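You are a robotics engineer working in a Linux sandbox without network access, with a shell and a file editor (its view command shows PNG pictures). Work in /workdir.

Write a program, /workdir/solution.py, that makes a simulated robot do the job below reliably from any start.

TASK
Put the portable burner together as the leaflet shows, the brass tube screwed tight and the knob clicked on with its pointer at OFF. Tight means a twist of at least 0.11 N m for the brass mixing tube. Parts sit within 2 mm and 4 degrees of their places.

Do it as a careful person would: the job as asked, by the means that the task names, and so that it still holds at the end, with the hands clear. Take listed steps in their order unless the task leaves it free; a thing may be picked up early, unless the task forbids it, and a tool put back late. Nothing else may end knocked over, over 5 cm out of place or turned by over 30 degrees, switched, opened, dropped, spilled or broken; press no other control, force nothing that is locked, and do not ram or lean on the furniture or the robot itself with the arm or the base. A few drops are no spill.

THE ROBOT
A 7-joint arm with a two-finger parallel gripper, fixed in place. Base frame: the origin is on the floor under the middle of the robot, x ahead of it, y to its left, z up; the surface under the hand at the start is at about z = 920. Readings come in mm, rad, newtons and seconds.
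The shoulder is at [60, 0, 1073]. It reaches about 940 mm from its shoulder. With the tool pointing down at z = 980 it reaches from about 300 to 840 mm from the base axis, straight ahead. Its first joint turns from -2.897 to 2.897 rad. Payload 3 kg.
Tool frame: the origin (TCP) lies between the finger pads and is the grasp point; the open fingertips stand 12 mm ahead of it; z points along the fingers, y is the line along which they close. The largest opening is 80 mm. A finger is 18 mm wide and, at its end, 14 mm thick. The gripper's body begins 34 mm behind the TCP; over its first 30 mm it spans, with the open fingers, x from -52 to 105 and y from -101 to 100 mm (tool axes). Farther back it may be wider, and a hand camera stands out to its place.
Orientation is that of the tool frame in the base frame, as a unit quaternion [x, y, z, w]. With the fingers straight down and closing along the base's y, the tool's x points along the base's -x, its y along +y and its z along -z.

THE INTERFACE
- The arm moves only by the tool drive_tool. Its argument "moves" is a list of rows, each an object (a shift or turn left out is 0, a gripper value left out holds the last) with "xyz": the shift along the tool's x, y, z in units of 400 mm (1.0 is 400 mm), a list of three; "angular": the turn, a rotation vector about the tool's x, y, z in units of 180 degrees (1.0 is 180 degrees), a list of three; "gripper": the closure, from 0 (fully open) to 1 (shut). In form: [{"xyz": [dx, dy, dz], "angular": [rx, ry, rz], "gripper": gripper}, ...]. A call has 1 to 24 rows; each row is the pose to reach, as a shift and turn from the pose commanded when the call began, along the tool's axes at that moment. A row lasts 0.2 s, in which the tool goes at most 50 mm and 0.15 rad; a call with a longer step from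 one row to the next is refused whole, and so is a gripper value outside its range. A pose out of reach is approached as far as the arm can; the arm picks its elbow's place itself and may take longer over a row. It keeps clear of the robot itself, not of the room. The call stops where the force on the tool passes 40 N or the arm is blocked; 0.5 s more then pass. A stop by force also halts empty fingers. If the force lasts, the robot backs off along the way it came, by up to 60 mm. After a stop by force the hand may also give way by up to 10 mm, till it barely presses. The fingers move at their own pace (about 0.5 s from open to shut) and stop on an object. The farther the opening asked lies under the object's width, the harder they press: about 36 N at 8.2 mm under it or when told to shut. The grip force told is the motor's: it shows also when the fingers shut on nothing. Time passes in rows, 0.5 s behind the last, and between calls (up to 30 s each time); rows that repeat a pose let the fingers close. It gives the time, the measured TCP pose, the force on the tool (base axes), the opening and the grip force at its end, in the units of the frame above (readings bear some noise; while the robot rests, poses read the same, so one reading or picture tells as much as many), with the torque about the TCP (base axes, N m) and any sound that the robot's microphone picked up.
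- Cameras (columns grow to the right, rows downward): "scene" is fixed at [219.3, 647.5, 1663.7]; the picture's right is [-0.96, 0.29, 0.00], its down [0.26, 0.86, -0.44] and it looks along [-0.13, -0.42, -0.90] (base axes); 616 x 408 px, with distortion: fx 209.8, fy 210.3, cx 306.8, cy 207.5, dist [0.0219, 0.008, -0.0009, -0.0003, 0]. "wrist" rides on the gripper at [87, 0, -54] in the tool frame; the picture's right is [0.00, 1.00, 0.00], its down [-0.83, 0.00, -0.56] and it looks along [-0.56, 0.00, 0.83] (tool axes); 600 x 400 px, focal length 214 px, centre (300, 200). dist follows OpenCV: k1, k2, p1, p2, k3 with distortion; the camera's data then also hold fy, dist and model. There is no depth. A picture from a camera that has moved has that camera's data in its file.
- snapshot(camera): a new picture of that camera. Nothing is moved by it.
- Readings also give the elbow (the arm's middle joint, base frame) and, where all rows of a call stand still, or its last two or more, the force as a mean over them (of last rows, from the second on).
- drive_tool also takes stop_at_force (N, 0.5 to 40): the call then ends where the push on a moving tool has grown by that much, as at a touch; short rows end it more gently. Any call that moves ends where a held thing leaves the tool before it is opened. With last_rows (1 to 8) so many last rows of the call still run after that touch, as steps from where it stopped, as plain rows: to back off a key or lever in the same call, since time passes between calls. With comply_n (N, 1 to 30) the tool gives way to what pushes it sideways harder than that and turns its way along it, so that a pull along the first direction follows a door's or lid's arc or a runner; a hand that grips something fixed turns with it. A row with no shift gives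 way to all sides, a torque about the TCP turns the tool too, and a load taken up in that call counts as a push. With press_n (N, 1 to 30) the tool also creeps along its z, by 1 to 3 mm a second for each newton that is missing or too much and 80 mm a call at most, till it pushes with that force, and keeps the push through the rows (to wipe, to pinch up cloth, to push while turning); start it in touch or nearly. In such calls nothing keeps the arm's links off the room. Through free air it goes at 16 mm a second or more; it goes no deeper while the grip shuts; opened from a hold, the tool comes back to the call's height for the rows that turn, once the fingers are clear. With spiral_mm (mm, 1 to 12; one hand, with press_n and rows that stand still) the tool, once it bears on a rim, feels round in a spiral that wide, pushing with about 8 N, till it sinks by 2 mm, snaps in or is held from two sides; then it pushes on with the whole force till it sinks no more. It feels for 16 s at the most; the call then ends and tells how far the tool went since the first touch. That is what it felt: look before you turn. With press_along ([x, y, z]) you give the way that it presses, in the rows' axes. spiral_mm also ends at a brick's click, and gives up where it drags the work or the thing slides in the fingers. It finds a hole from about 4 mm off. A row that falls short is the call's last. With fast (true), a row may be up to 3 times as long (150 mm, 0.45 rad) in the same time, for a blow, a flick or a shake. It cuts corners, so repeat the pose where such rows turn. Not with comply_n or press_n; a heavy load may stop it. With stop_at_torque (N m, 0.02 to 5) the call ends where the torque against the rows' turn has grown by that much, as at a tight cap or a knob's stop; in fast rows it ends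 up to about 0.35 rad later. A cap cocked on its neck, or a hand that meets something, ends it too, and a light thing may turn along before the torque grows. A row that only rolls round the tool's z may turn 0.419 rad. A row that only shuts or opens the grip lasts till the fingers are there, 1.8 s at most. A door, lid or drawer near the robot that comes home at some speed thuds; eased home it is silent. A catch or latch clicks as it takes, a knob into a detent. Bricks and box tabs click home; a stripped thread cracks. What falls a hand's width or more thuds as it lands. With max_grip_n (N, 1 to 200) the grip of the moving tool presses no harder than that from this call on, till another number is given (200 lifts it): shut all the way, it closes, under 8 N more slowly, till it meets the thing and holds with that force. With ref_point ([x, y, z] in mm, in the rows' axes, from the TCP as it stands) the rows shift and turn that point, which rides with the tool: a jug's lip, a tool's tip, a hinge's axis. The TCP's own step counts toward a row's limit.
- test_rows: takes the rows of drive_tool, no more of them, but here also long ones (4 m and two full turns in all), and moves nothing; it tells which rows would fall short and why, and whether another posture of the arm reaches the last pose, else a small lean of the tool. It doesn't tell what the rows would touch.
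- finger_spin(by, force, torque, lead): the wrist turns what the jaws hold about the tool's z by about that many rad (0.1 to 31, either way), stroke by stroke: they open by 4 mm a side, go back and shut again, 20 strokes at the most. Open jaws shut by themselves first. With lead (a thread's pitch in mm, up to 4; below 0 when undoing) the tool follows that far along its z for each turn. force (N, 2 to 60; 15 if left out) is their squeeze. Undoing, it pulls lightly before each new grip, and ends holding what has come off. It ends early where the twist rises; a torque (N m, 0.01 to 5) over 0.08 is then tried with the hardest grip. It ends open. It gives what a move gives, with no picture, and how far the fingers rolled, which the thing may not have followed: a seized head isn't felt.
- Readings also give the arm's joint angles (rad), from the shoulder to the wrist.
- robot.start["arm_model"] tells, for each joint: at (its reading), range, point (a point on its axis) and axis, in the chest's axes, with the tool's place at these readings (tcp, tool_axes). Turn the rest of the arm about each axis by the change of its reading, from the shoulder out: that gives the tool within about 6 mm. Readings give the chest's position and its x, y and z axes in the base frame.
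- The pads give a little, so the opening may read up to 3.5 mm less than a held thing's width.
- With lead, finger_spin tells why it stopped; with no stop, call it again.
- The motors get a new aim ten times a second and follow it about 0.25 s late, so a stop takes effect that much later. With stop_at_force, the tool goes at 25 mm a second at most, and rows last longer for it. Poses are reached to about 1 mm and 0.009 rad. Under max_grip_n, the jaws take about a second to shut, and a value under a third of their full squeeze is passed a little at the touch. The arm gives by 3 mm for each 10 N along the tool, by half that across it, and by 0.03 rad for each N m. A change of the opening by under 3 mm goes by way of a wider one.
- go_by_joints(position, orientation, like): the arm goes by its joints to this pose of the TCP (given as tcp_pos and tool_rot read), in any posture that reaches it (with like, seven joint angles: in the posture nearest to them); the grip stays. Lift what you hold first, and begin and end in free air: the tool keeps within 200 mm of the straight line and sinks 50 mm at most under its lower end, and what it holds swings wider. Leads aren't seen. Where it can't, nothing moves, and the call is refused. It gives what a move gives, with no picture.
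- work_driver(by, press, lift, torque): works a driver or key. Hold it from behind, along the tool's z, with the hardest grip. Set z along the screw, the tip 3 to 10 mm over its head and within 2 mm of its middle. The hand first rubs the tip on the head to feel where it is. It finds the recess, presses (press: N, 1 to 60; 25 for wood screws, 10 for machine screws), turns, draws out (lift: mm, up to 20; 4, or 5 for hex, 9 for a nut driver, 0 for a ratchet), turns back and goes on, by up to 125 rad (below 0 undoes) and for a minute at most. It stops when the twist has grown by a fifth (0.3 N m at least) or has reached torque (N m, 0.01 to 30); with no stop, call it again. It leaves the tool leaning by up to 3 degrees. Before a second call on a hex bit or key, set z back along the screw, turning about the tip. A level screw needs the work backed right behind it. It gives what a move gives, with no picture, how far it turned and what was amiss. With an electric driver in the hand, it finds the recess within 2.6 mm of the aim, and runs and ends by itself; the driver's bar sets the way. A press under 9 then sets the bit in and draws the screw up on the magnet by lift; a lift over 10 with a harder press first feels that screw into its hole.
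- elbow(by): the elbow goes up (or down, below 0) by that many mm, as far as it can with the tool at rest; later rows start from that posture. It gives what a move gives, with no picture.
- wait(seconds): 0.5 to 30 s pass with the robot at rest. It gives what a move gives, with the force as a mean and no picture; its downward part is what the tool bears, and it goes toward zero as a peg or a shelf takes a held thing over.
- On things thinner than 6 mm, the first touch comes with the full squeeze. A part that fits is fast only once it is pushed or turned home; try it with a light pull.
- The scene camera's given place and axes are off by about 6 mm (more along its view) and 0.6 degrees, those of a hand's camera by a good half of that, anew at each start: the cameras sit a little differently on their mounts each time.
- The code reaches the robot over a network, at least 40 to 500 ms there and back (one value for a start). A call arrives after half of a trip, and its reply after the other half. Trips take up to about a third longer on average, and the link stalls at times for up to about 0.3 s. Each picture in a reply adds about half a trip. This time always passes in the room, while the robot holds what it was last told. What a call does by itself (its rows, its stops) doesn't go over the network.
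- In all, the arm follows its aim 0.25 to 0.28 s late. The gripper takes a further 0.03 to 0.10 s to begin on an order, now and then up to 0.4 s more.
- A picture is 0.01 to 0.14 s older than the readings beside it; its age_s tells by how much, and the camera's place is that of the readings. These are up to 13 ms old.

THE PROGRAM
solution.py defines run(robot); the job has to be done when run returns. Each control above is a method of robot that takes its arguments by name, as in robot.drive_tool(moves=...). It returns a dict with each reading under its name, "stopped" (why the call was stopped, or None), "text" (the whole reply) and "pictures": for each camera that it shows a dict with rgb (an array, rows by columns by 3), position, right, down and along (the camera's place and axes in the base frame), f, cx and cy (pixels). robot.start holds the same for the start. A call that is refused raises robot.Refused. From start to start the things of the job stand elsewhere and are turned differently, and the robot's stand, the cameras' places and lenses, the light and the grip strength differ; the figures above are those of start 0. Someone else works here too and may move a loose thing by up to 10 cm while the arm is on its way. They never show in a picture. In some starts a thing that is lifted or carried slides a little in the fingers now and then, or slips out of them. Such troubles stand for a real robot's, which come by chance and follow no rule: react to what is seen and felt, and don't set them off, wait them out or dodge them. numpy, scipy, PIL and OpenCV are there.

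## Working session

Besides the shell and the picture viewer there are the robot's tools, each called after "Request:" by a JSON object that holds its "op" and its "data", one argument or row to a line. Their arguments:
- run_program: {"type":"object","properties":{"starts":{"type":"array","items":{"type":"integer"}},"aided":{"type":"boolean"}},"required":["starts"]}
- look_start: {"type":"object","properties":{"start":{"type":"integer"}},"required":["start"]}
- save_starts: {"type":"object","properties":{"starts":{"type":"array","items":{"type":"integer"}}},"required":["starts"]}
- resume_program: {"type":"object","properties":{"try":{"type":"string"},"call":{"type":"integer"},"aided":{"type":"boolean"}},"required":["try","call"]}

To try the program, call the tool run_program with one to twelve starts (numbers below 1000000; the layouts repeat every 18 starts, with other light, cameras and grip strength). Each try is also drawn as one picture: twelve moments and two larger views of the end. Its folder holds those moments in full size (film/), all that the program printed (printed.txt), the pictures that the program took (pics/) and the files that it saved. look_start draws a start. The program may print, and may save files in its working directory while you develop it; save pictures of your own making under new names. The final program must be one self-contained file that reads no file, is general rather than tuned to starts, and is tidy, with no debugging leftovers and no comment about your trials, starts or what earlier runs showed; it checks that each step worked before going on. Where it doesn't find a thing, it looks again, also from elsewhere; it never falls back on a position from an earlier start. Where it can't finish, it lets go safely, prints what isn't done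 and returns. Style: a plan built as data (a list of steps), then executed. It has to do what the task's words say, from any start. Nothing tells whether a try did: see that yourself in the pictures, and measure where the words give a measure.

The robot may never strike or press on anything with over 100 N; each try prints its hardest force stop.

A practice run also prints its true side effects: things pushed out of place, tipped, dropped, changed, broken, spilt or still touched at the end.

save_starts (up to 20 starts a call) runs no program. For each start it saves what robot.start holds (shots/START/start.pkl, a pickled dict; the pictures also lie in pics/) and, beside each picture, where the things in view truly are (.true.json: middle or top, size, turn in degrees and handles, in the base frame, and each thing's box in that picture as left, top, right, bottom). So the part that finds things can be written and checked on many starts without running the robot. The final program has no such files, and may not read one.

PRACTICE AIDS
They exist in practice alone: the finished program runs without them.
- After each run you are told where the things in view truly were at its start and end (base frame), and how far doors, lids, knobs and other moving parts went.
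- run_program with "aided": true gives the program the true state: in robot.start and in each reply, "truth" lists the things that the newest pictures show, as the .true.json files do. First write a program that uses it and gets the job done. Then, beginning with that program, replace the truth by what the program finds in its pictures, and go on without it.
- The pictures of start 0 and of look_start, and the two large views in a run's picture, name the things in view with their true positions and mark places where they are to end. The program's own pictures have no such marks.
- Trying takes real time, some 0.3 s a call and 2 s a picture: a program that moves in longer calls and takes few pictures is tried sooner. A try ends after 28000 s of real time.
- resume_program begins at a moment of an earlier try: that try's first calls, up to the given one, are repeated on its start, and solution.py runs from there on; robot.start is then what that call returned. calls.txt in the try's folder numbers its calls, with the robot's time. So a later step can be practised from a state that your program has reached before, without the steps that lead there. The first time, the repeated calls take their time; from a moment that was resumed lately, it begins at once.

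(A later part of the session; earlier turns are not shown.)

```bash
cd /workdir; cat src/50_job.py
```

```text
# ---------------------------------------------------------------- doing the job

ATTEMPTS = 8
NEAR = 17     # over a seat, where a part is still clear of it
SLIDES = [pose((x, 0, z), (0, turn, 0)) for x in (0, -4, 4) for z in (0, 4) for turn in (0, -10, 10)]    # in the fingers
TIPS = [pose((x, 0, z), (0, turn, 0)) for x, z, turn in ((0, 0, 0), (3, 4, -20), (-3, 4, 20), (10, 10, -51))]    # in a slot


class Job:
    def __init__(self, robot):
        self.arm, self.scene = Arm(robot), Scene()
        self.case = self.scene.case
        self.done = {}        # the thing that each finished step has fitted
        self.amiss = []       # a step for each time that its part was seen to sit wrong
        self.vacated = []     # the places on the counter that parts were taken from
        self.hold = self.source = None    # how the held part is held, and where it came from

    # ------------------------------------------------------------ getting about

    @property
    def held(self):
        return next(iter(self.scene.riders(self.arm)), None)

    def outlook(self, x, y, z, yaw):
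        return tool_down(apply(self.case.pose, (x, y, z - CASE_Z)), yaw_of(self.case.pose) + 90 + yaw)

    @property
    def hub(self):
        return self.outlook(*OUTLOOKS["middle"])

    def go(self, goal, *pace, **options):
        if self.arm.move(goal, *pace, **options):
            raise Setback(self.arm.reply["stopped"].split(";")[0])

    def travel(self, goal, gap=None):
        """Goes up, across and down to the goal, clear of everything; the fingers open to gap on the way across."""
        arm, held = self.arm, self.held
        points = [HAND_POINTS, finger_points(arm.gap), finger_points(gap or arm.gap)]
        if held:
            points.append(apply(held.place, held.kind.rim))
        route = choose_route(Relief(self.scene.bodies(held)), np.concatenate(points), arm.pose, goal, self.hub)
        if route is None:
            raise Setback("there is no free way")
        for corner in route:
            self.go(corner, gap=gap if apart(corner, arm.pose) > 3 or corner is route[-1] else None)
        if abs(arm.reply["joint angles"][2]) > 0.7 and goal[2, 3] > 1080:
            arm.call("elbow", by=150)

    # ------------------------------------------------------------ finding things

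    def sight_case(self):
        """Finds the case by its four slots, and its front by the red mark."""
        arm, start = self.arm, self.arm.pose
        for turn in (0, 45, -45, 90, 0):
            view = arm.look()
            goal = tool_down(start[:3, 3] + (0, 0, 80), tool_yaw(start) + turn)
            if self.scene.search(self.case, [view], flat(*start[:3, 3]), (-250, 450), (-480, 480), 8, range(0, 90, 6), 0.35):
                T = turn_to_mark([view], self.case.pose)
                if T is not None:
                    return self.case.put(T)
                goal = tool_down((*self.case.pose[:2, 3] - (110, 0), start[2, 3]), turn)
            self.go(goal)
        raise Stuck("the case is not in sight")

    def calibrate(self):
        """Fits the case and the camera's seat on the hand to pictures from all round."""
        views = []
        for outlook in (OUTLOOKS["middle"], *CLOSE_LOOKS):
            self.go(self.outlook(*outlook))
            views.append(self.arm.look())
            if len(views) == 1:
                self.refit_case(views, 8)
        found = fit(views, CASE.shape, self.case.pose, [6, 6, 0, 0, 0, 3], (), (10, 8, 6, 4, 3, 2, 2, 2),
                    mount_slack=[3, 3, 5, 0.5, 0.5, 0.5])
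        if found.share < 0.7:
            raise Setback("the case doesn't fit its pictures")
        self.case.put(found.pose)
        self.arm.mount = self.arm.mount @ found.mount

    def survey(self):
        """Finds the case, then the parts and what stands around them."""
        self.sight_case()
        self.calibrate()
        for nearer in (0, 40):
            views = {}
            for kind, names, *where in SEARCHES:
                thing = self.scene.of(kind)[0]
                for name in names:
                    if name not in views and not thing.known:
                        self.go(self.outlook(*np.add(OUTLOOKS[name], (0, 0, -nearer, nearer / 2))))
                        views[name] = self.arm.look()
                if not thing.known:
                    self.scene.search(thing, [views[name] for name in names], self.case.pose, *where)

    def refit_case(self, views, slack=3):
        """Follows the case if it has been nudged; tells whether it shows about where it was."""
        found = self.scene.judge(self.case, views, self.case.pose, slack)
        if found.share > SURE:
            self.case.put(found.pose)
        return found.share > SURE

    def look_at(self, place, side, z=1150):
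        relief, inward = Relief(self.scene.bodies(self.held)), unit((self.hub - place)[:3, 3] * (1, 1, 0))
        spots = [flat(*place[:2, 3], z + rise) @ pose(by * inward) for by in range(40, 700, 40) for rise in (0, 60)]
        tools = [tool_down(spot[:3, 3], bearing(spot) + side) for spot in spots]
        self.travel(min(tools, key=lambda T: strain(relief, T) + apart(T, place) / 60 + (T[2, 3] - z) / 15))
        return self.arm.look()

    def confirm(self, thing):
        """A small part looks much the same whichever way it lies, so it is looked at from near; tells whether it is there."""
        if thing.kind in SMALL_PARTS:
            self.scene.examine(thing, [self.look_at(thing.pose, side, thing.pose[2, 3] + 90) for side in SIDES])
        return thing.known

    def find(self, thing, places):
        """Looks for a thing around these places, from one side after another; tells whether it was found."""
        scene, small, views = self.scene, isinstance(thing.kind, Part), [[] for _ in places]
        step, yaws = (3, (0,)) if small else (8, range(-90, 90, 6) if thing.place is None else range(-42, 43, 6))
        for side in SIDES:
            for place, taken in zip(places, views):
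                taken.append(self.look_at(place, side))
                frame = flat(*place[:3, 3], 0 if thing.place is None else yaw_of(thing.pose))
                if thing.kind is not WOK_FINGER and scene.search(thing, taken, frame, (-150, 150), (-150, 150), step, yaws):
                    if self.confirm(thing):
                        return True
        seats = [self.case.pose @ step.seat for step in PLAN if step.part is thing.kind]
        if thing.kind is WOK_FINGER:
            seats = [slot @ tip for slot in seats + [scene.rest.pose @ slot for slot in REST_SLOTS] for tip in TIPS]
        return small and any(scene.search_fallen(thing, taken, place, tilts, seats) and self.confirm(thing)
                             for tilts in (LEVEL, ASKEW) for place, taken in zip(places, views))

    def locate(self, thing):
        """Makes sure that a thing's place is known, if need be by going through the whole counter."""
        if thing.on:
            self.locate(thing.on)
        sweep = [self.case.pose @ pose((x, y, 0)) for x, y in SWEEP]
        if not (thing.known or self.find(thing, thing.leads) or self.find(thing, sweep)):
            raise Stuck(f"the {thing.kind.name} is not to be seen")

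    def doubts(self, view, place):
        """The loose things near a place that don't show in a view where they were."""
        loose = [thing for thing in self.scene.around(place, 220) if thing.on is None]
        judged = [(thing, self.scene.judge(thing, [view], thing.pose)) for thing in loose]
        return [thing for thing, found in judged
                if found.count > 2 * FEW and (found.share < 0.4 or apart(found.pose, thing.pose) > 6)]

    # ------------------------------------------------------------ picking up

    def stops(self, thing):
        """Ways to set a part down at the most open of the places that have come free."""
        kind, relief = thing.kind, Relief(self.scene.bodies(thing))
        around = np.concatenate([radius * heading(ALL_ROUND) for radius in (40, 80, 120)])
        spots = sorted(self.vacated, key=lambda T: -relief.room(apply(T, around)).mean())[:2]
        ledges = [self.case.pose @ ledge for ledge in LEDGES if kind in SMALL_PARTS]
        poses = [spot @ way for spot in spots + ledges for way in kind.ways_to_lie(30) if not askew(way)]
        poses += [spot @ way for spot in spots for way in kind.ways_to_lie(30, kind.perches)]
        return [Thing(kind, T) for T in poses if relief.room(apply(T, kind.rim) + (0, 0, 3)).min() > 0]

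    def easiest(self, things, seat):
        """The best grasp on any of the things; if that is an awkward one, a detour is weighed against it."""
        for thing in things:
            self.locate(thing)
        grasp = min((choose_grasp(self.scene, thing, seat) for thing in things), key=lambda grasp: grasp.cost)
        if grasp.cost > 3 * DETOUR:
            grasp = choose_grasp(self.scene, grasp.thing, seat, self.stops(grasp.thing))
        if grasp.cost == np.inf:
            raise Setback("there is no room for the hand")
        return grasp

    def approach(self, things, seat):
        """Goes over the easiest of the things to take to the seat; gives the grasp and a picture."""
        checked = []
        while True:
            grasp = self.easiest(things, seat)
            self.travel(at_height(grasp.tool(HOVER), 1110), grasp.opening)
            view = self.arm.look()
            doubtful = [thing for thing in self.doubts(view, grasp.tool()) if thing not in checked]
            if not doubtful:
                return grasp, view
            for thing in doubtful:
                thing.lose()
                self.find(thing, thing.leads)
            checked += doubtful

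    def pick_up(self, things, seat):
        """Takes the easiest of the things; gives where to set it down: in the seat, or at a stop on the way."""
        arm, scene = self.arm, self.scene
        grasp, above = self.approach(things, seat)
        thing, hold = grasp.thing, grasp.hold
        self.go(grasp.tool(HOVER))
        views = [above, arm.look()]
        found = scene.judge(thing, views if thing.kind is WOK_FINGER else views[1:], thing.pose)
        if found.share < FAINT and thing.on is not self.case:
            carried_off = thing.on and scene.judge(thing.on, views[1:], thing.on.pose).share < 0.4
            (thing.on if carried_off else thing).lose()
            raise Setback("it is not where it was")
        if found.share >= FAINT:
            thing.put(found.pose, thing.on)
        self.go(grasp.tool(HOVER - 20), 12)
        if np.linalg.norm((arm.pose - arm.goal)[:3, 3]) > 8:
            raise Setback("the arm falls short of it")
        if arm.move(grasp.tool(), 6, stop_at_force=6) and (arm.pose - grasp.tool())[2, 3] > 2:
            thing.lose()
            raise Setback("the fingers met something")
        arm.settle(grasp.tool())
        arm.open_to(0)
        if not hold.suits(arm.gap):
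            arm.open_to(grasp.opening)
            thing.lose()
            raise Setback("the fingers didn't close on it")
        self.hold, self.source = hold, copy(thing)
        if thing.pose[2, 3] < TABLE_Z + 1:
            self.vacated.append(flat(*thing.pose[:2, 3], TABLE_Z))
        off = inv(arm.pose) @ grasp.tool()
        thing.place, thing.on = pose(off[:3, 3] * (1, 0, 1), turn_of(off) * (0, 1, 0)) @ inv(grasp.grip), arm
        if not self.draw_up():
            self.let_go(self.source)
            raise Setback("it is caught")
        return grasp.seat

    def draw_up(self):
        """Lifts the held part off what it rests on, unless it is caught there; tells whether it came."""
        caught = self.arm.lift(20, 10, stop_at_force=12)
        if caught:
            self.check_hold()
        return not caught

    def check_hold(self, view=None):
        """Makes sure that the part is still in the fingers, and follows it if it is seen to have slid."""
        if not self.hold.suits(self.arm.gap):
            raise Setback("it has slipped from the fingers")
        if self.hold.shows:
            self.follow_slide(view or self.arm.look())
        elif view and self.held.kind is not WOK_FINGER:
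            self.follow_sag(view)

    def follow_sag(self, view):
        """Of a small part in the fingers the camera can tell how low it hangs, and where a pointer points."""
        held = self.held
        T = turn_to_pointer([view], held.pose) if self.hold.keyed else held.pose
        starts = [shifted(T, (0, 0, -sag)) for sag in (0, 4, 8, 12)]
        found = best_fit([view], held.kind.shape, starts, [0.3, 0.3, 3, 0, 0, 0], self.scene.bodies(held), reaches=(4, 3, 2, 2))
        sag = (T - found.pose)[2, 3]
        held.put(shifted(T, (0, 0, -sag * (sag > 2.5 and found.evidence > FEW))), self.arm)

    def follow_slide(self, view):
        """A large part is fitted anew between the pads."""
        held, others = self.held, self.scene.bodies(self.held)
        for slides in (SLIDES[:1], SLIDES):
            starts = [view.tool @ slide @ held.place for slide in slides]
            found = best_fit([view], held.kind.shape, starts, [3, 0.5, 3, 1, 5, 1], others, frame=view.tool)
            if found.share > 0.55 and found.count > 2 * FEW:
                way, sight = (found.pose - held.pose)[:3, 3], unit(found.pose[:3, 3] - view.eye)
                turn = turn_of(found.pose @ inv(held.pose))
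                if np.linalg.norm(way - 0.7 * sight * (way @ sight)) > 0.7 or np.linalg.norm(turn) > 2:
                    swing = bearing_in(found.pose, view.tool) - bearing_in(held.pose, view.tool)
                    held.put(found.pose @ flat(0, 0, 0, swing * (len(held.kind.turns) > 1)), self.arm)
                return

    # ------------------------------------------------------------ setting down

    def tool_for(self, seat, height=0):
        """The tool's pose that has the held part at a height over a seat."""
        return shifted(seat.pose @ inv(self.held.place), (0, 0, height))

    def miss(self, seat):
        """How far the held part's foot is from a seat, along the base's axes."""
        return (self.held.pose - seat.pose)[:3, 3]

    def press(self, rows, force, **options):
        down = self.arm.aim[:3, :3].T @ (0, 0, -1)
        self.arm.drive([self.arm.aim] * rows, press_n=force, press_along=down.tolist(), **options)

    def bring_over(self, seat):
        """Carries the held part over a seat, and measures both."""
        for _ in range(3):
            self.travel(self.tool_for(seat, HOVER))
            view = self.arm.look()
            self.check_hold(view)
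            if seat.on is None or self.refit_case([view]):
                return
            self.case.lose()
            self.locate(self.case)
        raise Setback("the case doesn't show clearly")

    def touch_down(self, seat):
        """Lowers the held part over a seat till it touches; tells whether it got near."""
        self.bring_over(seat)
        if self.arm.move(self.tool_for(seat, NEAR), 6, stop_at_force=4):
            return False
        self.arm.settle(self.tool_for(seat, NEAR))
        self.arm.lift(-NEAR - 5, 2, stop_at_force=4)
        return True

    def set_down(self, seat, proud):
        """Gets the held part into its seat by feel: with a touch, then a push, then feeling around."""
        for _ in range(2):
            if self.touch_down(seat):
                for rows, options, bound in ((0, {}, 1.8), (8, {}, 1.8), (3, {"spiral_mm": 3}, 3.5)):
                    if rows:
                        self.press(rows, 7, **options)
                    self.check_hold()
                    if self.miss(seat)[2] < proud + bound:
                        return
            if not self.draw_up():    # the seat has a hold on it
                return
        raise Setback("it doesn't go into its place")

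    def put_aside(self, seat):
        held = self.held
        self.touch_down(seat)
        self.press(6, 5)
        self.check_hold()
        self.let_go(seat)
        self.withdraw()
        self.confirm(held)

    # ------------------------------------------------------------ finishing a step

    def let_go(self, seat):
        held = self.held
        self.arm.open_to(self.arm.gap + self.hold.release)
        held.place, held.on = seat.place, seat.on

    def withdraw(self):
        self.go(shifted(self.arm.aim, (0, 0, HOVER)), 10)

    def centre(self, seat):
        """Shifts the held part to the middle of the play that it has in its seat."""
        for bound in np.linspace(0.7, 1.1, 7):
            off = self.miss(seat) * (1, 1, 0)
            if np.linalg.norm(off) < bound:
                break
            self.arm.move(shifted(self.arm.aim, (0, 0, 2.5) - 0.8 * off), 2, stop_at_force=5)
            self.arm.lift(-5, 1.5, stop_at_force=3)
            self.arm.look()
        self.let_go(seat)

    def screw_tight(self, seat):
        """Stands the hand upright over the tube and spins it down the three turns of its thread."""
        arm, tube = self.arm, self.held
        self.let_go(seat)
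        upright = tool_down(apply(seat.pose, (0, 0, 28)), bearing(seat.pose) + 45)
        self.go(upright, 10)
        arm.settle(upright)
        rolled = 0
        for _ in range(3):
            reply = arm.call("finger_spin", by=22, force=20, torque=0.16, lead=1.0)
            rolled += reply["fingers rolled"]
            if "rose to the torque" in reply["text"]:
                break
        else:
            arm.open_to(TUBE.holds[0].opening)
            tube.put(seat.pose @ end_for_end(TUBE.height), self.case)
            raise Setback("it doesn't take the thread, so it may be upside down")
        if rolled < 14:
            arm.call("finger_spin", by=-rolled - 2, force=20, lead=-1.0)
            arm.open_to(TUBE.holds[0].opening)
            tube.put(shifted(seat.pose, (0, 0, 4)), self.case)
            raise Setback("it jams on its thread")

    def click_on(self, seat):
        """Presses the knob down till it is heard to snap on."""
        for rows, force, options in ((10, 11, {}), (3, 8, {"spiral_mm": 3}), (10, 16, {})):
            self.press(rows, force, **options)
            self.check_hold()
            if self.arm.catch == "snap" and self.miss(seat)[2] < 5:
                return self.let_go(seat)
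        if not self.draw_up():
            self.let_go(seat)
        raise Setback("it doesn't click on")

    def check_seats(self, steps, views, least=1):
        """Looks at fitted parts, if in doubt from more sides; a step whose part is seen to sit wrong is undone."""
        sides, doubtful = list(SIDES), dict.fromkeys(steps)
        while doubtful and sides:
            while len(views) < least:
                views.append(self.look_at(self.case.pose, sides.pop(0)))
            least += 1
            self.refit_case(views)
            seen = {step: self.scene.inspect(self.done[step], views) for step in doubtful}
            doubtful = {step: T for step, T in seen.items() if T is None or not step.accepts(inv(self.done[step].pose) @ T)}
        for step, T in doubtful.items():
            self.amiss.append(step)
            if step.part is TUBE or T is not None and self.amiss.count(step) > 2:
                print(f"The {step.part.name} may not sit right.")
            elif T is None:
                self.done.pop(step).lose()
            else:
                self.done.pop(step).put(T, self.case)
        if any(step not in self.done for step in steps):
            raise Setback("a part doesn't sit right")

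    # ------------------------------------------------------------ the steps

    def fit_part(self, step):
        things = [thing for thing in self.scene.of(step.part) if thing not in self.done.values()]
        loose = [thing for thing in things if thing.on is not self.scene.rest][:1]
        for _ in range(LEGS + 2):
            seat = self.pick_up(loose or things, Thing(step.part, step.seat, self.case))
            thing = self.held
            if seat.on is self.case:
                break
            self.put_aside(seat)
            loose = [thing]
        else:
            raise Setback("it can't be gripped as its seat needs")
        self.set_down(seat, step.proud)
        getattr(self, step.finish)(seat)
        self.withdraw()
        self.done[step] = thing
        self.check_seats([step], [] if step.part is WOK_FINGER else [self.arm.look()])

    def free_hand(self):
        """Puts down what is held, or notes along which way it was lost."""
        held = self.held
        if held and self.hold.suits(self.arm.gap):
            relief = Relief(self.scene.bodies(held))
            seats = [Thing(held.kind, stop.pose @ flat(0, 0, 0, turn))
                     for stop in self.stops(held) or [self.source] for turn in held.kind.turns]
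            self.put_aside(min(seats, key=lambda seat: strain(relief, self.tool_for(seat), self.scene.mishaps)))
        elif held:
            way = (held.pose - self.source.pose)[:3, 3] * (1, 1, 0)
            beyond, count = held.pose[:3, 3] + 70 * unit(way), int((np.linalg.norm(way) + 70) / 220 + 1.5)
            held.lose([flat(*at) for at in np.linspace(beyond, self.source.pose[:3, 3], 2 * count + 1)[1::2]])

    def persist(self, action, *arguments):
        """Carries an action out, beginning anew after each setback."""
        for _ in range(ATTEMPTS):
            try:
                self.free_hand()
                return action(*arguments)
            except Setback as setback:
                print(f"Trying again: {setback}.")
                self.scene.mishaps.append(self.arm.goal)
        raise Stuck("too many attempts have failed")

    @property
    def todo(self):
        return [step for step in PLAN if step not in self.done]

    def advance(self):
        """Does the first step that is open; after the last, looks the whole burner over."""
        if self.todo:
            self.fit_part(self.todo[0])
        if not self.todo:
            self.check_seats([step for step in PLAN if not step.covered], [], least=2)
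            if self.arm.catch != "snap":
                del self.done[PLAN[-1]]
                raise Setback("the knob has come loose")

    def leave(self):
        """Takes the hand clear, empty."""
        arm = self.arm
        with suppress(Setback, Stuck):
            self.free_hand()
        with suppress(Setback):
            if self.held:
                arm.lift(TABLE_Z - arm.pose[2, 3], 5, stop_at_force=4)
                arm.open_to(arm.gap + self.hold.release)
            arm.move(at_height(arm.aim, max(arm.aim[2, 3], 1150)), stop_at_force=15)


def run(robot):
    job = Job(robot)
    try:
        job.persist(job.survey)
        while job.todo:
            job.persist(job.advance)
        print("The burner is put together.")
    except Stuck as reason:
        print(f"Stopped: {reason}. Not fitted: " + ", ".join(step.part.name for step in job.todo) + ".")
    job.leave()
```

```bash
cd /workdir; cat src/30_arm.py src/35_plan.py src/45_steps.py
```

```text
# ---------------------------------------------------------------- moving the arm

REACH, FOLDED = 706, 230    # the greatest and the least stretch
BOWL = 72 * unit(box_points((-1, 1), (-1, 1), (-1, 0), 0.6) - (0, 0, 0.3))


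def tool_down(xyz, yaw):
    return flat(*xyz, yaw) @ POINT_DOWN


def tool_yaw(T):
    """The way the hand faces, seen from above: from its camera towards its fingers."""
    return yaw_of(T @ POINT_DOWN)


def bearing(T):
    return bearing_in(pose(SHOULDER), T)


def wrist_turn(T):
    """The hand's yaw against the line from the shoulder; the last joint allows -119 to 209."""
    return wrap(tool_yaw(T) - bearing(T) - 45) + 45


def stretch(T):
    """How far the wrist's middle joint is from the shoulder."""
    along, across = apply(inv(T), SHOULDER)[2] + 210, np.hypot(*apply(inv(T), SHOULDER)[:2])
    return np.hypot(along, across - 88)


def forearm_points(T):
    """The forearm's end, which bulges to the left and comes low when the hand leans that way or backward."""
    left = unit(np.cross(heading(bearing(T)) - (0, 0, 0.27), T[:3, 2]))
    wrist = apply(T, (0, 0, -210)) - 88 * np.cross(T[:3, 2], left)
    return np.concatenate([wrist + BOWL, wrist + 80 * left + BOWL])


def at_height(T, z):
    """The pose straight above T, leaning outward as far as the arm needs to get there."""
    for lean in range(0, 40, 2):
        raised = pose(turn=lean * heading(bearing(T) - 90)) @ T
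        raised[:3, 3] = *T[:2, 3], z
        if stretch(raised) < REACH - 10:
            break
    return raised


def line(start, goal, pace):
    """Poses along a straight line, gentle at both ends, turning the way the wrist allows."""
    spin = wrist_turn(goal) - wrist_turn(start) + wrap(bearing(goal) - bearing(start))
    lean = turn_of(flat(0, 0, 0, -spin) @ goal @ inv(start))
    way = goal[:3, 3] - start[:3, 3]
    need = max(np.linalg.norm(way) / pace, (abs(spin) + np.linalg.norm(lean)) / 8.3)
    count = 1
    while (steps := np.minimum(np.minimum(np.arange(count), np.arange(count)[::-1]) + 1, 3) / 3).sum() < need:
        count += 1
    poses = []
    for share in np.cumsum(steps) / steps.sum():
        T = flat(0, 0, 0, share * spin) @ pose(turn=share * lean) @ start
        T[:3, 3] = start[:3, 3] + share * way
        poses.append(T)
    return poses


class Arm:
    """The robot, driven by poses in the base frame."""

    def __init__(self, robot):
        self.robot = robot
        self.mount = np.eye(4)    # the camera's true pose against the given one
        self.offsets = []         # the camera's given places on the tool, against the usual one
        self.catch = None         # the last sound of a catch: "snap" as it takes, "pop" as it lets go
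        self.note(robot.start)
        self.aim = self.goal = self.pose

    def listen(self, reply):
        for word in re.findall("snap|pop", str(reply.get("heard"))):
            self.catch = word
        return reply

    def note(self, reply):
        self.reply, self.gap = reply, reply["finger_gap"]
        self.pose = pose(reply["tcp_pos"])
        self.pose[:3, :3] = Rotation.from_quat(reply["tool_rot"]).as_matrix()
        return self.listen(reply)

    def ask(self, control, **arguments):
        try:
            return self.note(getattr(self.robot, control)(**arguments))
        except self.robot.Refused as refusal:
            raise Setback(refusal) from None

    def drive(self, poses, gap=None, **options):
        """Runs through the poses in one call; tells whether it was stopped."""
        rows = []
        for T in poses:
            step = inv(self.aim) @ T
            rows.append({"xyz": (step[:3, 3] / 400).tolist(), "angular": (turn_of(step) / 180).tolist()})
            if gap is not None:
                rows[-1]["gripper"] = float(np.clip(1 - gap / 80, 0, 1))
        reply = self.ask("drive_tool", moves=rows, **options)
        off = inv(poses[-1]) @ self.pose
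        lost = reply["stopped"] or "press_n" in options or np.linalg.norm(off[:3, 3]) > 2.5
        trust = 0.7 if np.linalg.norm(step[:3, 3]) > 60 else 0.35
        self.aim = self.pose if lost else poses[-1] @ pose(trust * off[:3, 3], trust * turn_of(off))
        return bool(reply["stopped"])

    def move(self, goal, pace=42, gap=None, **options):
        """Goes straight to the goal at up to pace mm a row; tells whether it was stopped."""
        self.goal, poses = goal, line(self.aim, goal, pace) + [goal]
        while poses:
            if self.drive(poses[:24], gap, **options):
                return True
            poses = line(self.aim, goal, pace) + [goal] if len(poses) > 24 else []
        return False

    def lift(self, by, pace=42, **options):
        return self.move(shifted(self.aim, (0, 0, by)), pace, **options)

    def settle(self, goal):
        """Makes up for what the arm still lacks of a pose that it has nearly reached."""
        for _ in range(2):
            way, turn = (goal - self.aim)[:3, 3], turn_of(goal @ inv(self.aim))
            if np.linalg.norm(way * (1, 1, 0.4)) > 0.25 or np.linalg.norm(turn) > 0.3:
                self.move(goal, 10)

    def open_to(self, gap):
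        self.drive([self.aim], gap)

    def call(self, control, **arguments):
        """Uses one of the robot's own controls."""
        reply = self.ask(control, **arguments)
        self.aim = self.pose
        return reply

    def look(self):
        """Takes a picture; its camera's place tells the tool's pose more finely than the readings do."""
        picture = self.listen(self.robot.snapshot(camera="wrist"))["pictures"]["wrist"]
        self.offsets.append((inv(self.pose) @ given_pose(picture) - CAMERA_ON_TOOL)[:3, 3])
        off = np.mean(self.offsets, 0)
        self.pose = given_pose(picture) @ inv(shifted(CAMERA_ON_TOOL, off * (abs(off) > 0.8)))
        return View(picture, self.mount, self.pose, self.gap)


# ---------------------------------------------------------------- choosing grasps and routes

HOVER = 40    # over a part or a seat, for the last look before going down
DETOUR = 8    # what it costs to set a part down on its way and grip it anew
LEGS = 4      # how often a part is gripped on its way, at the most
ALIKE = np.c_[np.full((3, 3), 0.3), (25, 25, 60)]    # by how much two poses may differ and count as the same try


@dataclass
class Grasp:
    cost: float
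    thing: Thing
    hold: Hold
    grip: np.ndarray    # the tool in the part's frame
    turn: np.ndarray    # of the part's frame as it is picked up
    seat: Thing         # the part as it will be set down

    @property
    def opening(self):
        return self.hold.opening_at(self.thing.pose)

    def tool(self, height=0):
        """The tool's pose at the part, or over it on a way along the pads."""
        T = self.thing.pose @ self.turn @ self.grip
        return shifted(T, height * unit((0, 0, 1) - T[2, 1] * T[:3, 1]))


def strain(relief, tool, mishaps=()):
    """How awkward a pose of the tool is: for the wrist, the arm's reach, the room around the hand and by experience."""
    lean, out = 180 - tilt_of(tool), stretch(shifted(tool, (0, 0, HOVER / 2)))
    if lean > 55 or not -100 < wrist_turn(tool) < 190 or not FOLDED < out < REACH:
        return np.inf
    body = np.concatenate([apply(tool, HAND_POINTS), forearm_points(tool)])
    room = min(relief.room(body).min(), body[:, 2].min() - TABLE_Z)
    awkward = ((wrist_turn(tool) - 40) / 120) ** 2 + max(0, stretch(shifted(tool, (0, 0, HOVER))) - 675, 290 - out) / 8
    failures = sum((abs(tool - T)[:3] < ALIKE).all() for T in mishaps)
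    return 50 / room + awkward + lean ** 2 / 200 + 20 * max(0, failures - 1) if room >= 2 else np.inf


def settled(stop):
    """A part at a stop once it is let go: from a perch it falls onto its foot."""
    return Thing(stop.kind, flat(*stop.pose[:2, 3], TABLE_Z)) if askew(stop.pose) else stop


def choose_grasp(scene, thing, seat, stops=()):
    """The easiest way to take a thing towards its seat: straight there, or by way of some of the stops."""
    relief, unbuilt = Relief(scene.bodies(thing)), Relief(scene.bodies(thing, *scene.riders(scene.case)))
    ways = [(hold, grip) for hold in thing.kind.holds for grip in hold.grips]
    turns = [flat(0, 0, 0, turn) for turn in thing.kind.turns]

    def cost(place, grip, fingers):
        """At the seat, the fingers needn't keep away from the parts that are fitted around it."""
        tool = place.pose @ grip
        if tool[2, 2] > -0.5:
            return np.inf
        points = apply(tool, fingers)
        rooms = [each.room(points).min() for each in (unbuilt, unbuilt if place is seat else relief)]
        if not rooms[0] or points[:, 2].min() < TABLE_Z + 1:
            return np.inf
        return strain(relief, tool, scene.mishaps) + sum(15 / max(room, 0.5) for room in rooms)

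    def costs(places, gap):
        """By place and way: the cost with the part turned as suits best, and which turn that is."""
        fingers = {hold: finger_points(gap(hold)) for hold in thing.kind.holds}
        return np.array([[min((cost(place, turn @ grip, fingers[hold]), k) for k, turn in enumerate(turns[:1] if hold.keyed else turns))
                          for hold, grip in ways] for place in places]).transpose(2, 0, 1)

    starts, ends = [thing, *map(settled, stops)], [seat, *stops]
    picking, pick_turns = np.concatenate([costs([start], lambda hold: hold.opening_at(start.pose)) for start in starts], 1)
    placing, place_turns = costs(ends, lambda hold: hold.width + hold.release)
    placing[0, [not hold.final for hold, _ in ways]] = np.inf
    onward = np.array([0] + [np.inf] * len(stops))
    for _ in range(LEGS):
        totals = picking[:, None] + placing + onward[:, None]    # by start, end and way
        onward[1:] = DETOUR + totals[1:].min((1, 2))
    end, way = np.unravel_index(totals[0].argmin(), totals[0].shape)
    placed = Thing(thing.kind, ends[end].place @ turns[int(place_turns[end, way])], ends[end].on)
    return Grasp(totals[0].min(), thing, *ways[way], turns[int(pick_turns[0, way])], placed)


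def choose_route(relief, points, start, goal, hub):
    """The corners of a way up, across and down that keeps the points, in the tool's frame, clear of everything."""
    def inward(T):
        way = (hub[:3, 3] - T[:3, 3]) * (1, 1, 0)
        return shifted(T, unit(way) * min(130, np.linalg.norm(way)))

    best, route = np.inf, None
    for z in range(1040, 1260, 25):
        first, last = at_height(start, max(z, start[2, 3])), at_height(goal, max(z, goal[2, 3]))
        for middle in ([], [inward(first)], [inward(last)], [inward(first), inward(last)]):
            corners = [first] + middle + [last]
            poses = [T for a, b in zip(corners, corners[1:]) for T in line(a, b, 30)]
            rooms = np.array([relief.room(np.concatenate([apply(T, points), forearm_points(T)])).min() for T in poses])
            cost = ((20 - rooms) ** 2).sum() / 20 + 1000 * (rooms == 0).sum() + 3 * len(middle) + z / 50
            if rooms[2:].all() and cost < best and all(-110 < wrist_turn(T) < 200 for T in middle):
                best, route = cost, corners + [goal]
    return route and [b for a, b in zip([start] + route, route) if not np.allclose(a, b, atol=0.01)]


# ---------------------------------------------------------------- the plan

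@dataclass(eq=False)
class Step:
    part: Part
    seat: np.ndarray          # in the case's frame
    finish: str = "let_go"    # the method of Job that takes over once the part is set down
    proud: float = 0          # how far over its seat the part rests till it is made fast
    covered: bool = True      # whether later parts come to lie over it

    def accepts(self, off):
        """Whether the part sits right with this pose in its seat's frame; one with play has to be nearer."""
        turned = self.part in (WOK_FINGER, KNOB) and abs(yaw_of(off)) > 3.2
        return np.hypot(*off[:2, 3]) < (1.6 if self.finish == "centre" else 2) and tilt_of(off) < 3 and not turned


PLAN = [
    Step(TUBE, flat(0, 0, 4), "screw_tight", proud=4),
    Step(DRIP_RING, flat(0, 0, 0), "centre"),
    Step(LARGE_CROWN, flat(0, 0, 4)),
    Step(CAP_RING, flat(0, 0, 22), "centre"),
    Step(SMALL_CROWN, flat(0, 0, 20)),
    Step(SMALL_CAP, flat(0, 0, 42), covered=False),
    *(Step(WOK_FINGER, flat(0, 0, 0, angle) @ pose((102, 0, 0)), covered=False) for angle in SLOT_ANGLES),
    Step(KNOB, flat(0, -118, 2, 90), "click_on", proud=12, covered=False),
]

# Free places on the case, at whose edge the hand has room to lean over and right a small part.
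LEDGES = [flat(x, -124, 0) for x in (-75, 75)]

# Where the hand looks from: x and y in the case's frame, the height, and the yaw against the case's y.
OUTLOOKS = {"left": (-400, -110, 1230, 0), "middle": (0, -110, 1230, 0),
            "right": (210, -110, 1230, 0), "side": (130, 30, 1200, -60)}
CLOSE_LOOKS = [(0, 0, 1090, yaw) for yaw in (-55, 55, 165)]

# What is looked for first in which pictures: within which x and y of the case's frame, how finely, at which yaws.
LEFT, RIGHT = ("left",), ("right", "side")
SEARCHES = [
    (WALL, RIGHT, (330, 620), (0, 0), 4, range(-16, 17, 2)),
    (LEAFLET, RIGHT, (40, 340), (100, 420), 8, range(-32, 33, 4)),
    (REST, RIGHT, (130, 440), (-180, 300), 8, range(-90, 90, 8)),
    (HOB, LEFT, (-440, -440), (-20, 320), 4, range(-16, 17, 2)),
    *((part, LEFT, (-780, -130), (-280, 160), 3, (0,)) for part in (DRIP_RING, LARGE_CROWN, CAP_RING)),
    *((part, RIGHT, (-60, 500), (-280, 340), 3, (0,)) for part in (SMALL_CROWN, TUBE, KNOB, SMALL_CAP)),
]

# The places that are gone through for a thing that isn't near where it should be, in the case's frame.
SWEEP = [(0, -20), (240, -100), (440, -100), (280, 170), (20, 200), (-240, -60), (-460, -60), (-680, -60)]
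SIDES = (0, 70, -70)    # the hand's yaws for looking at a place
```

```bash
cd /workdir; cat src/27_scene.py src/22_search.py src/25_relief.py
```

```text
# ---------------------------------------------------------------- what is known of the scene

SURE = 0.47       # the least score at which a thing counts as found
FAINT = 0.3       # the least score at which it counts as still there
FEW = 12          # edge points; with no more than these, a fit tells nothing
LEVEL = [pose()]
ASKEW = [pose(turn=tilt * heading(way)) for tilt, step in ((16, 60), (32, 36)) for way in range(0, 360, step)]


class Thing:
    """A thing and where it was last seen: in the base frame, or on what carries it."""

    def __init__(self, kind, place=None, on=None):
        self.kind, self.place, self.on = kind, place, on
        self.leads = []    # if it has gone from there, the places where it may be

    @property
    def known(self):
        return self.place is not None and not self.leads and (not isinstance(self.on, Thing) or self.on.known)

    @property
    def pose(self):
        return self.place if self.on is None else self.on.pose @ self.place

    def put(self, T, on=None):
        self.place, self.on, self.leads = T if on is None else inv(on.pose) @ T, on, []

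    def lose(self, leads=None):
        self.put(self.pose)
        self.leads = leads or [self.pose]


class Scene:
    def __init__(self):
        kinds = [CASE, REST, WALL, HOB, LEAFLET, DRIP_RING, LARGE_CROWN, CAP_RING, SMALL_CROWN, TUBE, KNOB, SMALL_CAP]
        self.things = [Thing(kind) for kind in kinds]
        self.case, self.rest = self.things[:2]
        self.things += [Thing(WOK_FINGER, slot, self.rest) for slot in REST_SLOTS]
        self.mishaps = []    # the poses that the tool was bound for when something went wrong

    def of(self, kind):
        return [thing for thing in self.things if thing.kind is kind]

    def bodies(self, *but):
        """The things' shapes and poses; the case is too tall to be left out even while its place is in doubt."""
        return [(thing.kind.shape, thing.pose) for thing in self.things
                if thing not in but and (thing.known or self.case in (thing, thing.on))]

    def around(self, place, radius):
        """The known things near a place, but for the room's fixtures."""
        return [thing for thing in self.things
                if thing.known and thing.kind not in (WALL, HOB, LEAFLET) and apart(thing.pose, place) < radius]

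    def riders(self, thing):
        return [other for other in self.things if other.on is thing]

    def pattern(self, thing):
        """What to look for: the thing's plainest features and all that it carries."""
        return (thing.kind.pattern or thing.kind.shape) + [
            solid for rider in self.riders(thing) for solid in moved(rider.kind.shape, rider.place)]

    def judge(self, thing, views, T, slack=3):
        """Fits a thing near the pose T, keeping it on what it rests on."""
        kind, riders = thing.kind, self.riders(thing)
        others = self.bodies(thing, *riders)
        if kind is CASE:
            others += [(rider.kind.shape, T @ rider.place) for rider in riders]
            return fit(views, kind.shape, T, [slack, slack, 0, 0, 0, slack / 2], others)
        if not isinstance(kind, Part):
            return fit(views, self.pattern(thing), T, [slack, slack, 0, 0, 0, slack / 2], others)
        if kind is WOK_FINGER:
            return fit(views, kind.shape, T, [2, 2, 0.3, 1, 1, 2], others)
        found = fit(views, self.pattern(thing), T, [slack, slack, 0, 0, 0, 0], others, (5, 3, 2, 2))
        if kind is KNOB and tilt_of(T) < 45:
            found = fit(views, kind.shape, turn_to_pointer(views, found.pose), [1, 1, 0, 0, 0, 0], others, (3, 2, 2))
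        return found

    def search(self, thing, views, frame, xs, ys, step=3, yaws=(0,), least=SURE):
        """Looks for a thing that stands on the counter, within a rectangle of the frame; tells whether it was found."""
        others = self.bodies(thing, *self.riders(thing))
        spots = grid(frame, xs, ys, step, CASE_Z if thing is self.case else TABLE_Z)
        small = isinstance(thing.kind, Part)
        if small:
            spots = spots[Relief(others).room(spots) >= 8]
        scanner, best = Scanner(views, others, step), 0
        for yaw in yaws:
            scanner.scan(self.pattern(thing), flat(0, 0, 0, yaw_of(frame) + yaw), spots)
        for match, T in scanner.best(5 if small else 1, 15):
            found = self.judge(thing, views, T, step)
            sure = 0.6 * found.share + 0.4 * likeness(views, thing.kind.shape, found.pose, others) if small else found.share
            if found.count > FEW and match > (SURE if small else 0.3) and sure > least and match * sure > best:
                best = match * sure
                thing.put(found.pose)
        return best > 0

    def search_fallen(self, thing, views, place, tilts, seats):
        """Looks around a place for a part that lies on whatever is there, tilted so, or in one of the seats."""
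        kind, shape, others = thing.kind, self.pattern(thing), self.bodies(thing)
        relief, scanner, rim = Relief(others), Scanner(views, others, 5, any_ground=True), kind.rim
        spots = grid(flat(*place[:3, 3]), (-135, 135), (-135, 135), 5, TABLE_Z)
        for lying in kind.ways_to_lie(15):
            level = -relief.fall(apply(lying, rim) + spots[:, None])
            for tilt in tilts:
                height = -relief.fall(apply(tilt @ lying, rim) + spots[:, None])
                scanner.scan(shape, tilt @ lying, (spots + np.outer(height, (0, 0, 1)))[height < level + 3])
        fits = [fit(views, shape, T, [6, 6, 4, 10, 10, 10], others, (8, 6, 4, 3, 2, 2)) for _, T in scanner.best(20, 6)]
        falls = [relief.fall(apply(found.pose, rim)) for found in fits]
        fits = [replace(found, pose=shifted(found.pose, (0, 0, np.clip(-fall, 0, 2))))
                for found, fall in zip(fits, falls) if abs(fall) < 7]
        fits += [fit(views, shape, T, [2, 2, 1, 2, 2, 2], others, (8, 6, 4, 3, 2, 2)) for T in seats]
        twins, best = [twin.pose for twin in self.of(kind) if twin.known], 6 * FEW
        for found in fits:
            if found.share > 0.7 and all(apart(found.pose, twin) > 12 for twin in twins):
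                if (gain := self.gain(thing, views, found)) > best:
                    best = gain
                    thing.put(found.pose)
        return thing.known

    def gain(self, thing, views, found):
        """The evidence for a part's fit, less the evidence that it would take from the known things by hiding them."""
        total = found.evidence
        for other in self.around(found.pose, 130):
            if other is not thing:
                others = self.bodies(thing, other)
                for sign, bodies in ((-1, others), (1, others + [(thing.kind.shape, found.pose)])):
                    total += sign * fit(views, other.kind.shape, other.pose, [1, 1, 0, 0, 0, 0], bodies, (2, 2)).evidence
        return total

    def examine(self, thing, views):
        """Tells from near views how a small part lies and which of its ends is the top, or that it isn't there."""
        kind, others = thing.kind, self.bodies(thing)
        relief, rim = Relief(others), kind.rim
        starts = [pose(apply(thing.pose, rim).mean(0)) @ way for way in kind.ways_to_lie(20)]
        starts = [shifted(T, (0, 0, -relief.fall(apply(T, rim)))) for T in starts]
        starts += [thing.pose] if askew(thing.pose) else []
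        fits = [fit(views, self.pattern(thing), T, [3, 3, 0, 0, 0, 10], others, (8, 5, 3, 2, 2)) for T in starts]
        found = max(fits, key=lambda found: found.evidence + 2 * FEW * abs(found.pose[:3, 2] @ thing.pose[:3, 2]))
        T, ends = found.pose, [found.pose, found.pose @ end_for_end(kind.height)]
        if kind is KNOB:
            ends = [turn_to_pointer(views, end) for end in ends]
            T = best_fit(views, kind.shape, ends, [1, 1, 0, 0, 0, 0], others, reaches=(3, 2, 2)).pose
        elif kind is not SMALL_CAP:
            T = turn_to_ribs(views, kind.shape, max(ends, key=lambda end: end[:3, 2] @ thing.pose[:3, 2]))
        if found.share > FAINT:
            thing.put(T)
        else:
            thing.lose()

    def inspect(self, thing, views):
        """Where a part shows that should be in its seat, or None; only a tall one shows how it leans."""
        if thing.kind is KNOB:
            found = self.judge(thing, views, thing.pose)
        else:
            slack = [2, 2, 0.5, 2, 2, 2] if thing.kind is WOK_FINGER else [2, 2, 0, 0, 0, 0]
            found = fit(views, thing.kind.shape, thing.pose, slack, self.bodies(thing), (6, 4, 3, 2, 2, 2))
        shows = found.count > 3 * FEW and (found.share > SURE or self.gain(thing, views, found) > 0)
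        return found.pose if shows else None


# ---------------------------------------------------------------- searching pictures

def depth_map(view, bodies, cell=3):
    """How far the camera sees at each pixel before one of the bodies or the hand is in the way."""
    height, width = view.rgb.shape[:2]
    pixels = np.stack(np.meshgrid(np.arange(1, width, cell), np.arange(1, height, cell)), -1)
    far = cast(view.eye, view.rays(pixels.reshape(-1, 2)), list(bodies) + view.own)[0].reshape(pixels.shape[:2])
    return cv2.resize(np.minimum(far, 1e4), (width, height), interpolation=cv2.INTER_NEAREST)


class Scanner:
    """Scores places for a body by how well its outline would lie along steps in colour."""

    def __init__(self, views, others, step, any_ground=False):
        self.views, self.step, self.any_ground = views, step, any_ground
        self.depths = [depth_map(view, others) for view in views]
        self.blurs = [max(1, 0.4 * step * view.focal / (view.eye[2] - TABLE_Z)) for view in views]
        self.slopes = [view.slopes(blur) for view, blur in zip(views, self.blurs)]
        self.tried = []

    def scan(self, shape, turn, spots):
        """Tries the body, turned so, at all the spots."""
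        tiles = np.unique(np.round(spots[:, :2] / (30 * self.step)), axis=0, return_inverse=True)[1].ravel()
        agree, seen = np.zeros((2, len(spots)))
        for tile in set(tiles):
            members = np.flatnonzero(tiles == tile)
            middle = spots[members].mean(0)
            T = shifted(turn, middle)
            for view, slope, depth, blur in zip(self.views, self.slopes, self.depths, self.blurs):
                outline = Outline(view, shape, T, spacing=self.step, whole=True)
                points = apply(T, outline.points) + (spots[members] - middle)[:, None]
                pixels = view.pixels(points)
                column, row = np.moveaxis(np.clip(pixels + 0.5, 0, np.array(depth.shape[::-1]) - 1).astype(int), -1, 0)
                shows = view.within(pixels) & (np.linalg.norm(points - view.eye, axis=-1) < depth[row, column] + 5)
                rise = np.einsum("spdc,pc->spd", slope[row, column], outline.mix)
                match = (rise * outline.normals(T)).sum(-1) / (np.linalg.norm(rise, axis=-1) + 0.02 / blur)
                agree[members] += (match ** (1 + self.any_ground) * shows).sum(1) / max(len(outline.points), 1)
                seen[members] += shows.sum(1) / max(len(outline.points), 1)
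        score = agree / (seen + 0.25)
        self.tried += [(score[k], shifted(turn, spots[k])) for k in np.argsort(-score)[:60]]

    def best(self, count, gap):
        """The best scores, 1 at most, and their poses, which lie at least gap apart."""
        found = []
        for score, T in sorted(self.tried, key=lambda tried: -tried[0]):
            if len(found) < count and all(apart(T, other) >= gap for _, other in found):
                found.append((score, T))
        return found


def grid(frame, xs, ys, step, z):
    x, y = np.meshgrid(np.arange(xs[0], xs[1] + 1, step), np.arange(ys[0], ys[1] + 1, step))
    spots = apply(frame, np.stack([x.ravel(), y.ravel(), 0 * x.ravel()], 1))
    spots[:, 2] = z
    return spots


def likeness(views, shape, T, others):
    """How well the colours within and around a body's outline suit its paints, from 0 to 1."""
    tally = {}
    for view in views:
        corners = view.pixels(apply(T, rim_points(shape, 20)))
        low, high = np.maximum(corners.min(0) - 12, 0), np.minimum(corners.max(0) + 12, view.rgb.shape[1::-1])
        pixels = np.stack(np.meshgrid(np.arange(low[0], high[0]), np.arange(low[1], high[1])), -1)
        if not pixels.size:
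            continue
        bodies = [(shape, T)] + list(others) + view.own
        _, paint, owner = (a.reshape(pixels.shape[:2]) for a in cast(view.eye, view.rays(pixels.reshape(-1, 2)), bodies))
        away = ndimage.distance_transform_edt(owner != 0)
        around = (owner < 0) & (away > 4) & (away < 12)
        if not (owner == 0).any() or around.sum() < 20:
            continue
        colour = np.log(view.colours(pixels) + 4)
        ratio = colour - np.median(colour[around], 0)
        light, warm = ratio.mean(2), ratio[..., 0] - ratio[..., 2]
        judged = (owner == 0) | (owner < 0) & (away > 1.5) & (away <= 4)
        for kind, (dark, bright, cold, hot) in TINTS.items():
            suits = (light > dark) & (light < bright) & (warm > cold) & (warm < hot)
            tally.setdefault(kind, []).extend(suits[judged & (paint == kind)])
    return min([np.mean(suits) for suits in tally.values() if len(suits) > 5], default=0.0)


def turn_to_ribs(views, shape, T):
    """Turns the pose of a brass cylinder end for end if ribs show at its foot; plainly so, if it stands."""
    radius, height = shape[0].a.max(0)

    def ribbing(low):
        total = 0
        for view in views:
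            ways = bearing_in(T, view.camera) + np.arange(-45, 46, 2)
            band = radius * heading(ways) + np.arange(low, low + 4.1)[:, None, None] * (0, 0, 1)
            light = np.log(view.colours(view.pixels(apply(T, band))).mean((0, 2)) + 10)
            total += ndimage.gaussian_filter1d(light, 1.5, order=2, mode="nearest")[4:-4].std()
        return total

    upside_down = ribbing(3) > ribbing(height - 7) * 4 ** abs(T[2, 2])
    return T @ end_for_end(height) if upside_down else T


def turn_to_mark(views, T):
    """Of the four ways that the case may stand on its slots, the one with the red mark at OFF; None if it is hidden."""
    poses = [T @ flat(0, 0, 0, turn) for turn in (0, 90, 180, 270)]
    patch = np.add(OFF_MARK, box_points((-8, 8), (-8, 8), (0, 0), 2))
    red = np.array([[np.log(view.colours(view.pixels(apply(T, patch))) + 20) @ (1, -1, 0) for view in views] for T in poses])
    red = (red.max(2) - np.median(red, 2)).max(1)
    return poses[red.argmax()] if red.max() > 0.15 + np.median(red) else None


def turn_to_pointer(views, T):
    """Turns a knob's pose so that its x lies along the white bar on its top, if that shows."""
    def light(way, aside):
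        points = apply(T, along[:, None, None] * heading(way) + aside * heading(way + 90) + (0, 0, POINTER_TOP))
        return sum(view.colours(view.pixels(points)).mean(-1) for view in views)

    views = [view for view in views if unit(apply(inv(T), view.eye) - (0, 0, POINTER_TOP))[2] > 0.25]
    if not views:
        return T
    along, across, ways = np.arange(2, 14.6, 0.5), np.arange(-6, 6.1, 0.25), np.arange(0, 360, 3)
    bar, left, right = (light(ways, aside).mean(0) for aside in (0, 4.5, -4.5))
    T = T @ flat(0, 0, 0, ways[ndimage.gaussian_filter1d(bar - np.maximum(left, right), 2, mode="wrap").argmax()])
    for _ in range(3):
        rise = ndimage.gaussian_filter1d(light(0, across[:, None]), 3, order=1, mode="nearest")
        flanked = np.maximum(rise[:, :-20] - rise[:, 20:], 0) ** 4
        middles = flanked @ across[10:-10] / (flanked.sum(1) + 1e-9)
        T = T @ flat(0, 0, 0, np.degrees(np.polyfit(along, middles, 1)[0]))
    return T


# ---------------------------------------------------------------- room to move

class Relief:
    """The heights of the bodies as seen from above, grown by each of several margins."""
    CELL = 2
    CORNER, SIZE = np.array([-400, -1000]), np.array([760, 1000])
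    MARGINS = np.array([0, 2, 4, 6, 8, 12, 16, 20])

    def __init__(self, bodies):
        heights = np.zeros(self.SIZE, np.float32)
        for shape, T in bodies:
            rim = apply(T, rim_points(shape, 5))
            (x0, y0), (x1, y1) = self.cells(rim.min(0) - 20), self.cells(rim.max(0) + 20)
            places = np.moveaxis(np.mgrid[x0:x1, y0:y1], 0, -1) * self.CELL + self.CORNER
            eye = np.array([0, 0, 1e6])
            rays = unit(np.c_[places.reshape(-1, 2), np.full(places.size // 2, TABLE_Z)] - eye)
            top = eye[2] + rays[:, 2] * cast(eye, rays, [(shape, T)])[0]
            heights[x0:x1, y0:y1] = np.maximum(heights[x0:x1, y0:y1], top.reshape(places.shape[:2]))
        self.floor = np.maximum(cv2.erode(heights, np.ones((3, 3))), TABLE_Z)
        sizes = 2 * self.MARGINS[1:] // self.CELL + 1
        self.heights = np.stack([cv2.dilate(heights, cv2.getStructuringElement(cv2.MORPH_ELLIPSE, (size, size))) + margin
                                 for size, margin in zip(sizes, self.MARGINS[1:])], -1)

    def cells(self, points):
        return np.clip(np.round((points[..., :2] - self.CORNER) / self.CELL), 0, self.SIZE - 1).astype(int)

    def fall(self, points):
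        """How far each set of points would fall till one of them comes to rest on something."""
        cells = self.cells(points)
        return (points[..., 2] - self.floor[cells[..., 0], cells[..., 1]]).min(-1)

    def room(self, points):
        """For each point, the widest margin that it keeps from the bodies and from the space under them."""
        cells = self.cells(points)
        return self.MARGINS[(points[..., 2:] > self.heights[cells[..., 0], cells[..., 1]]).sum(-1)]
```

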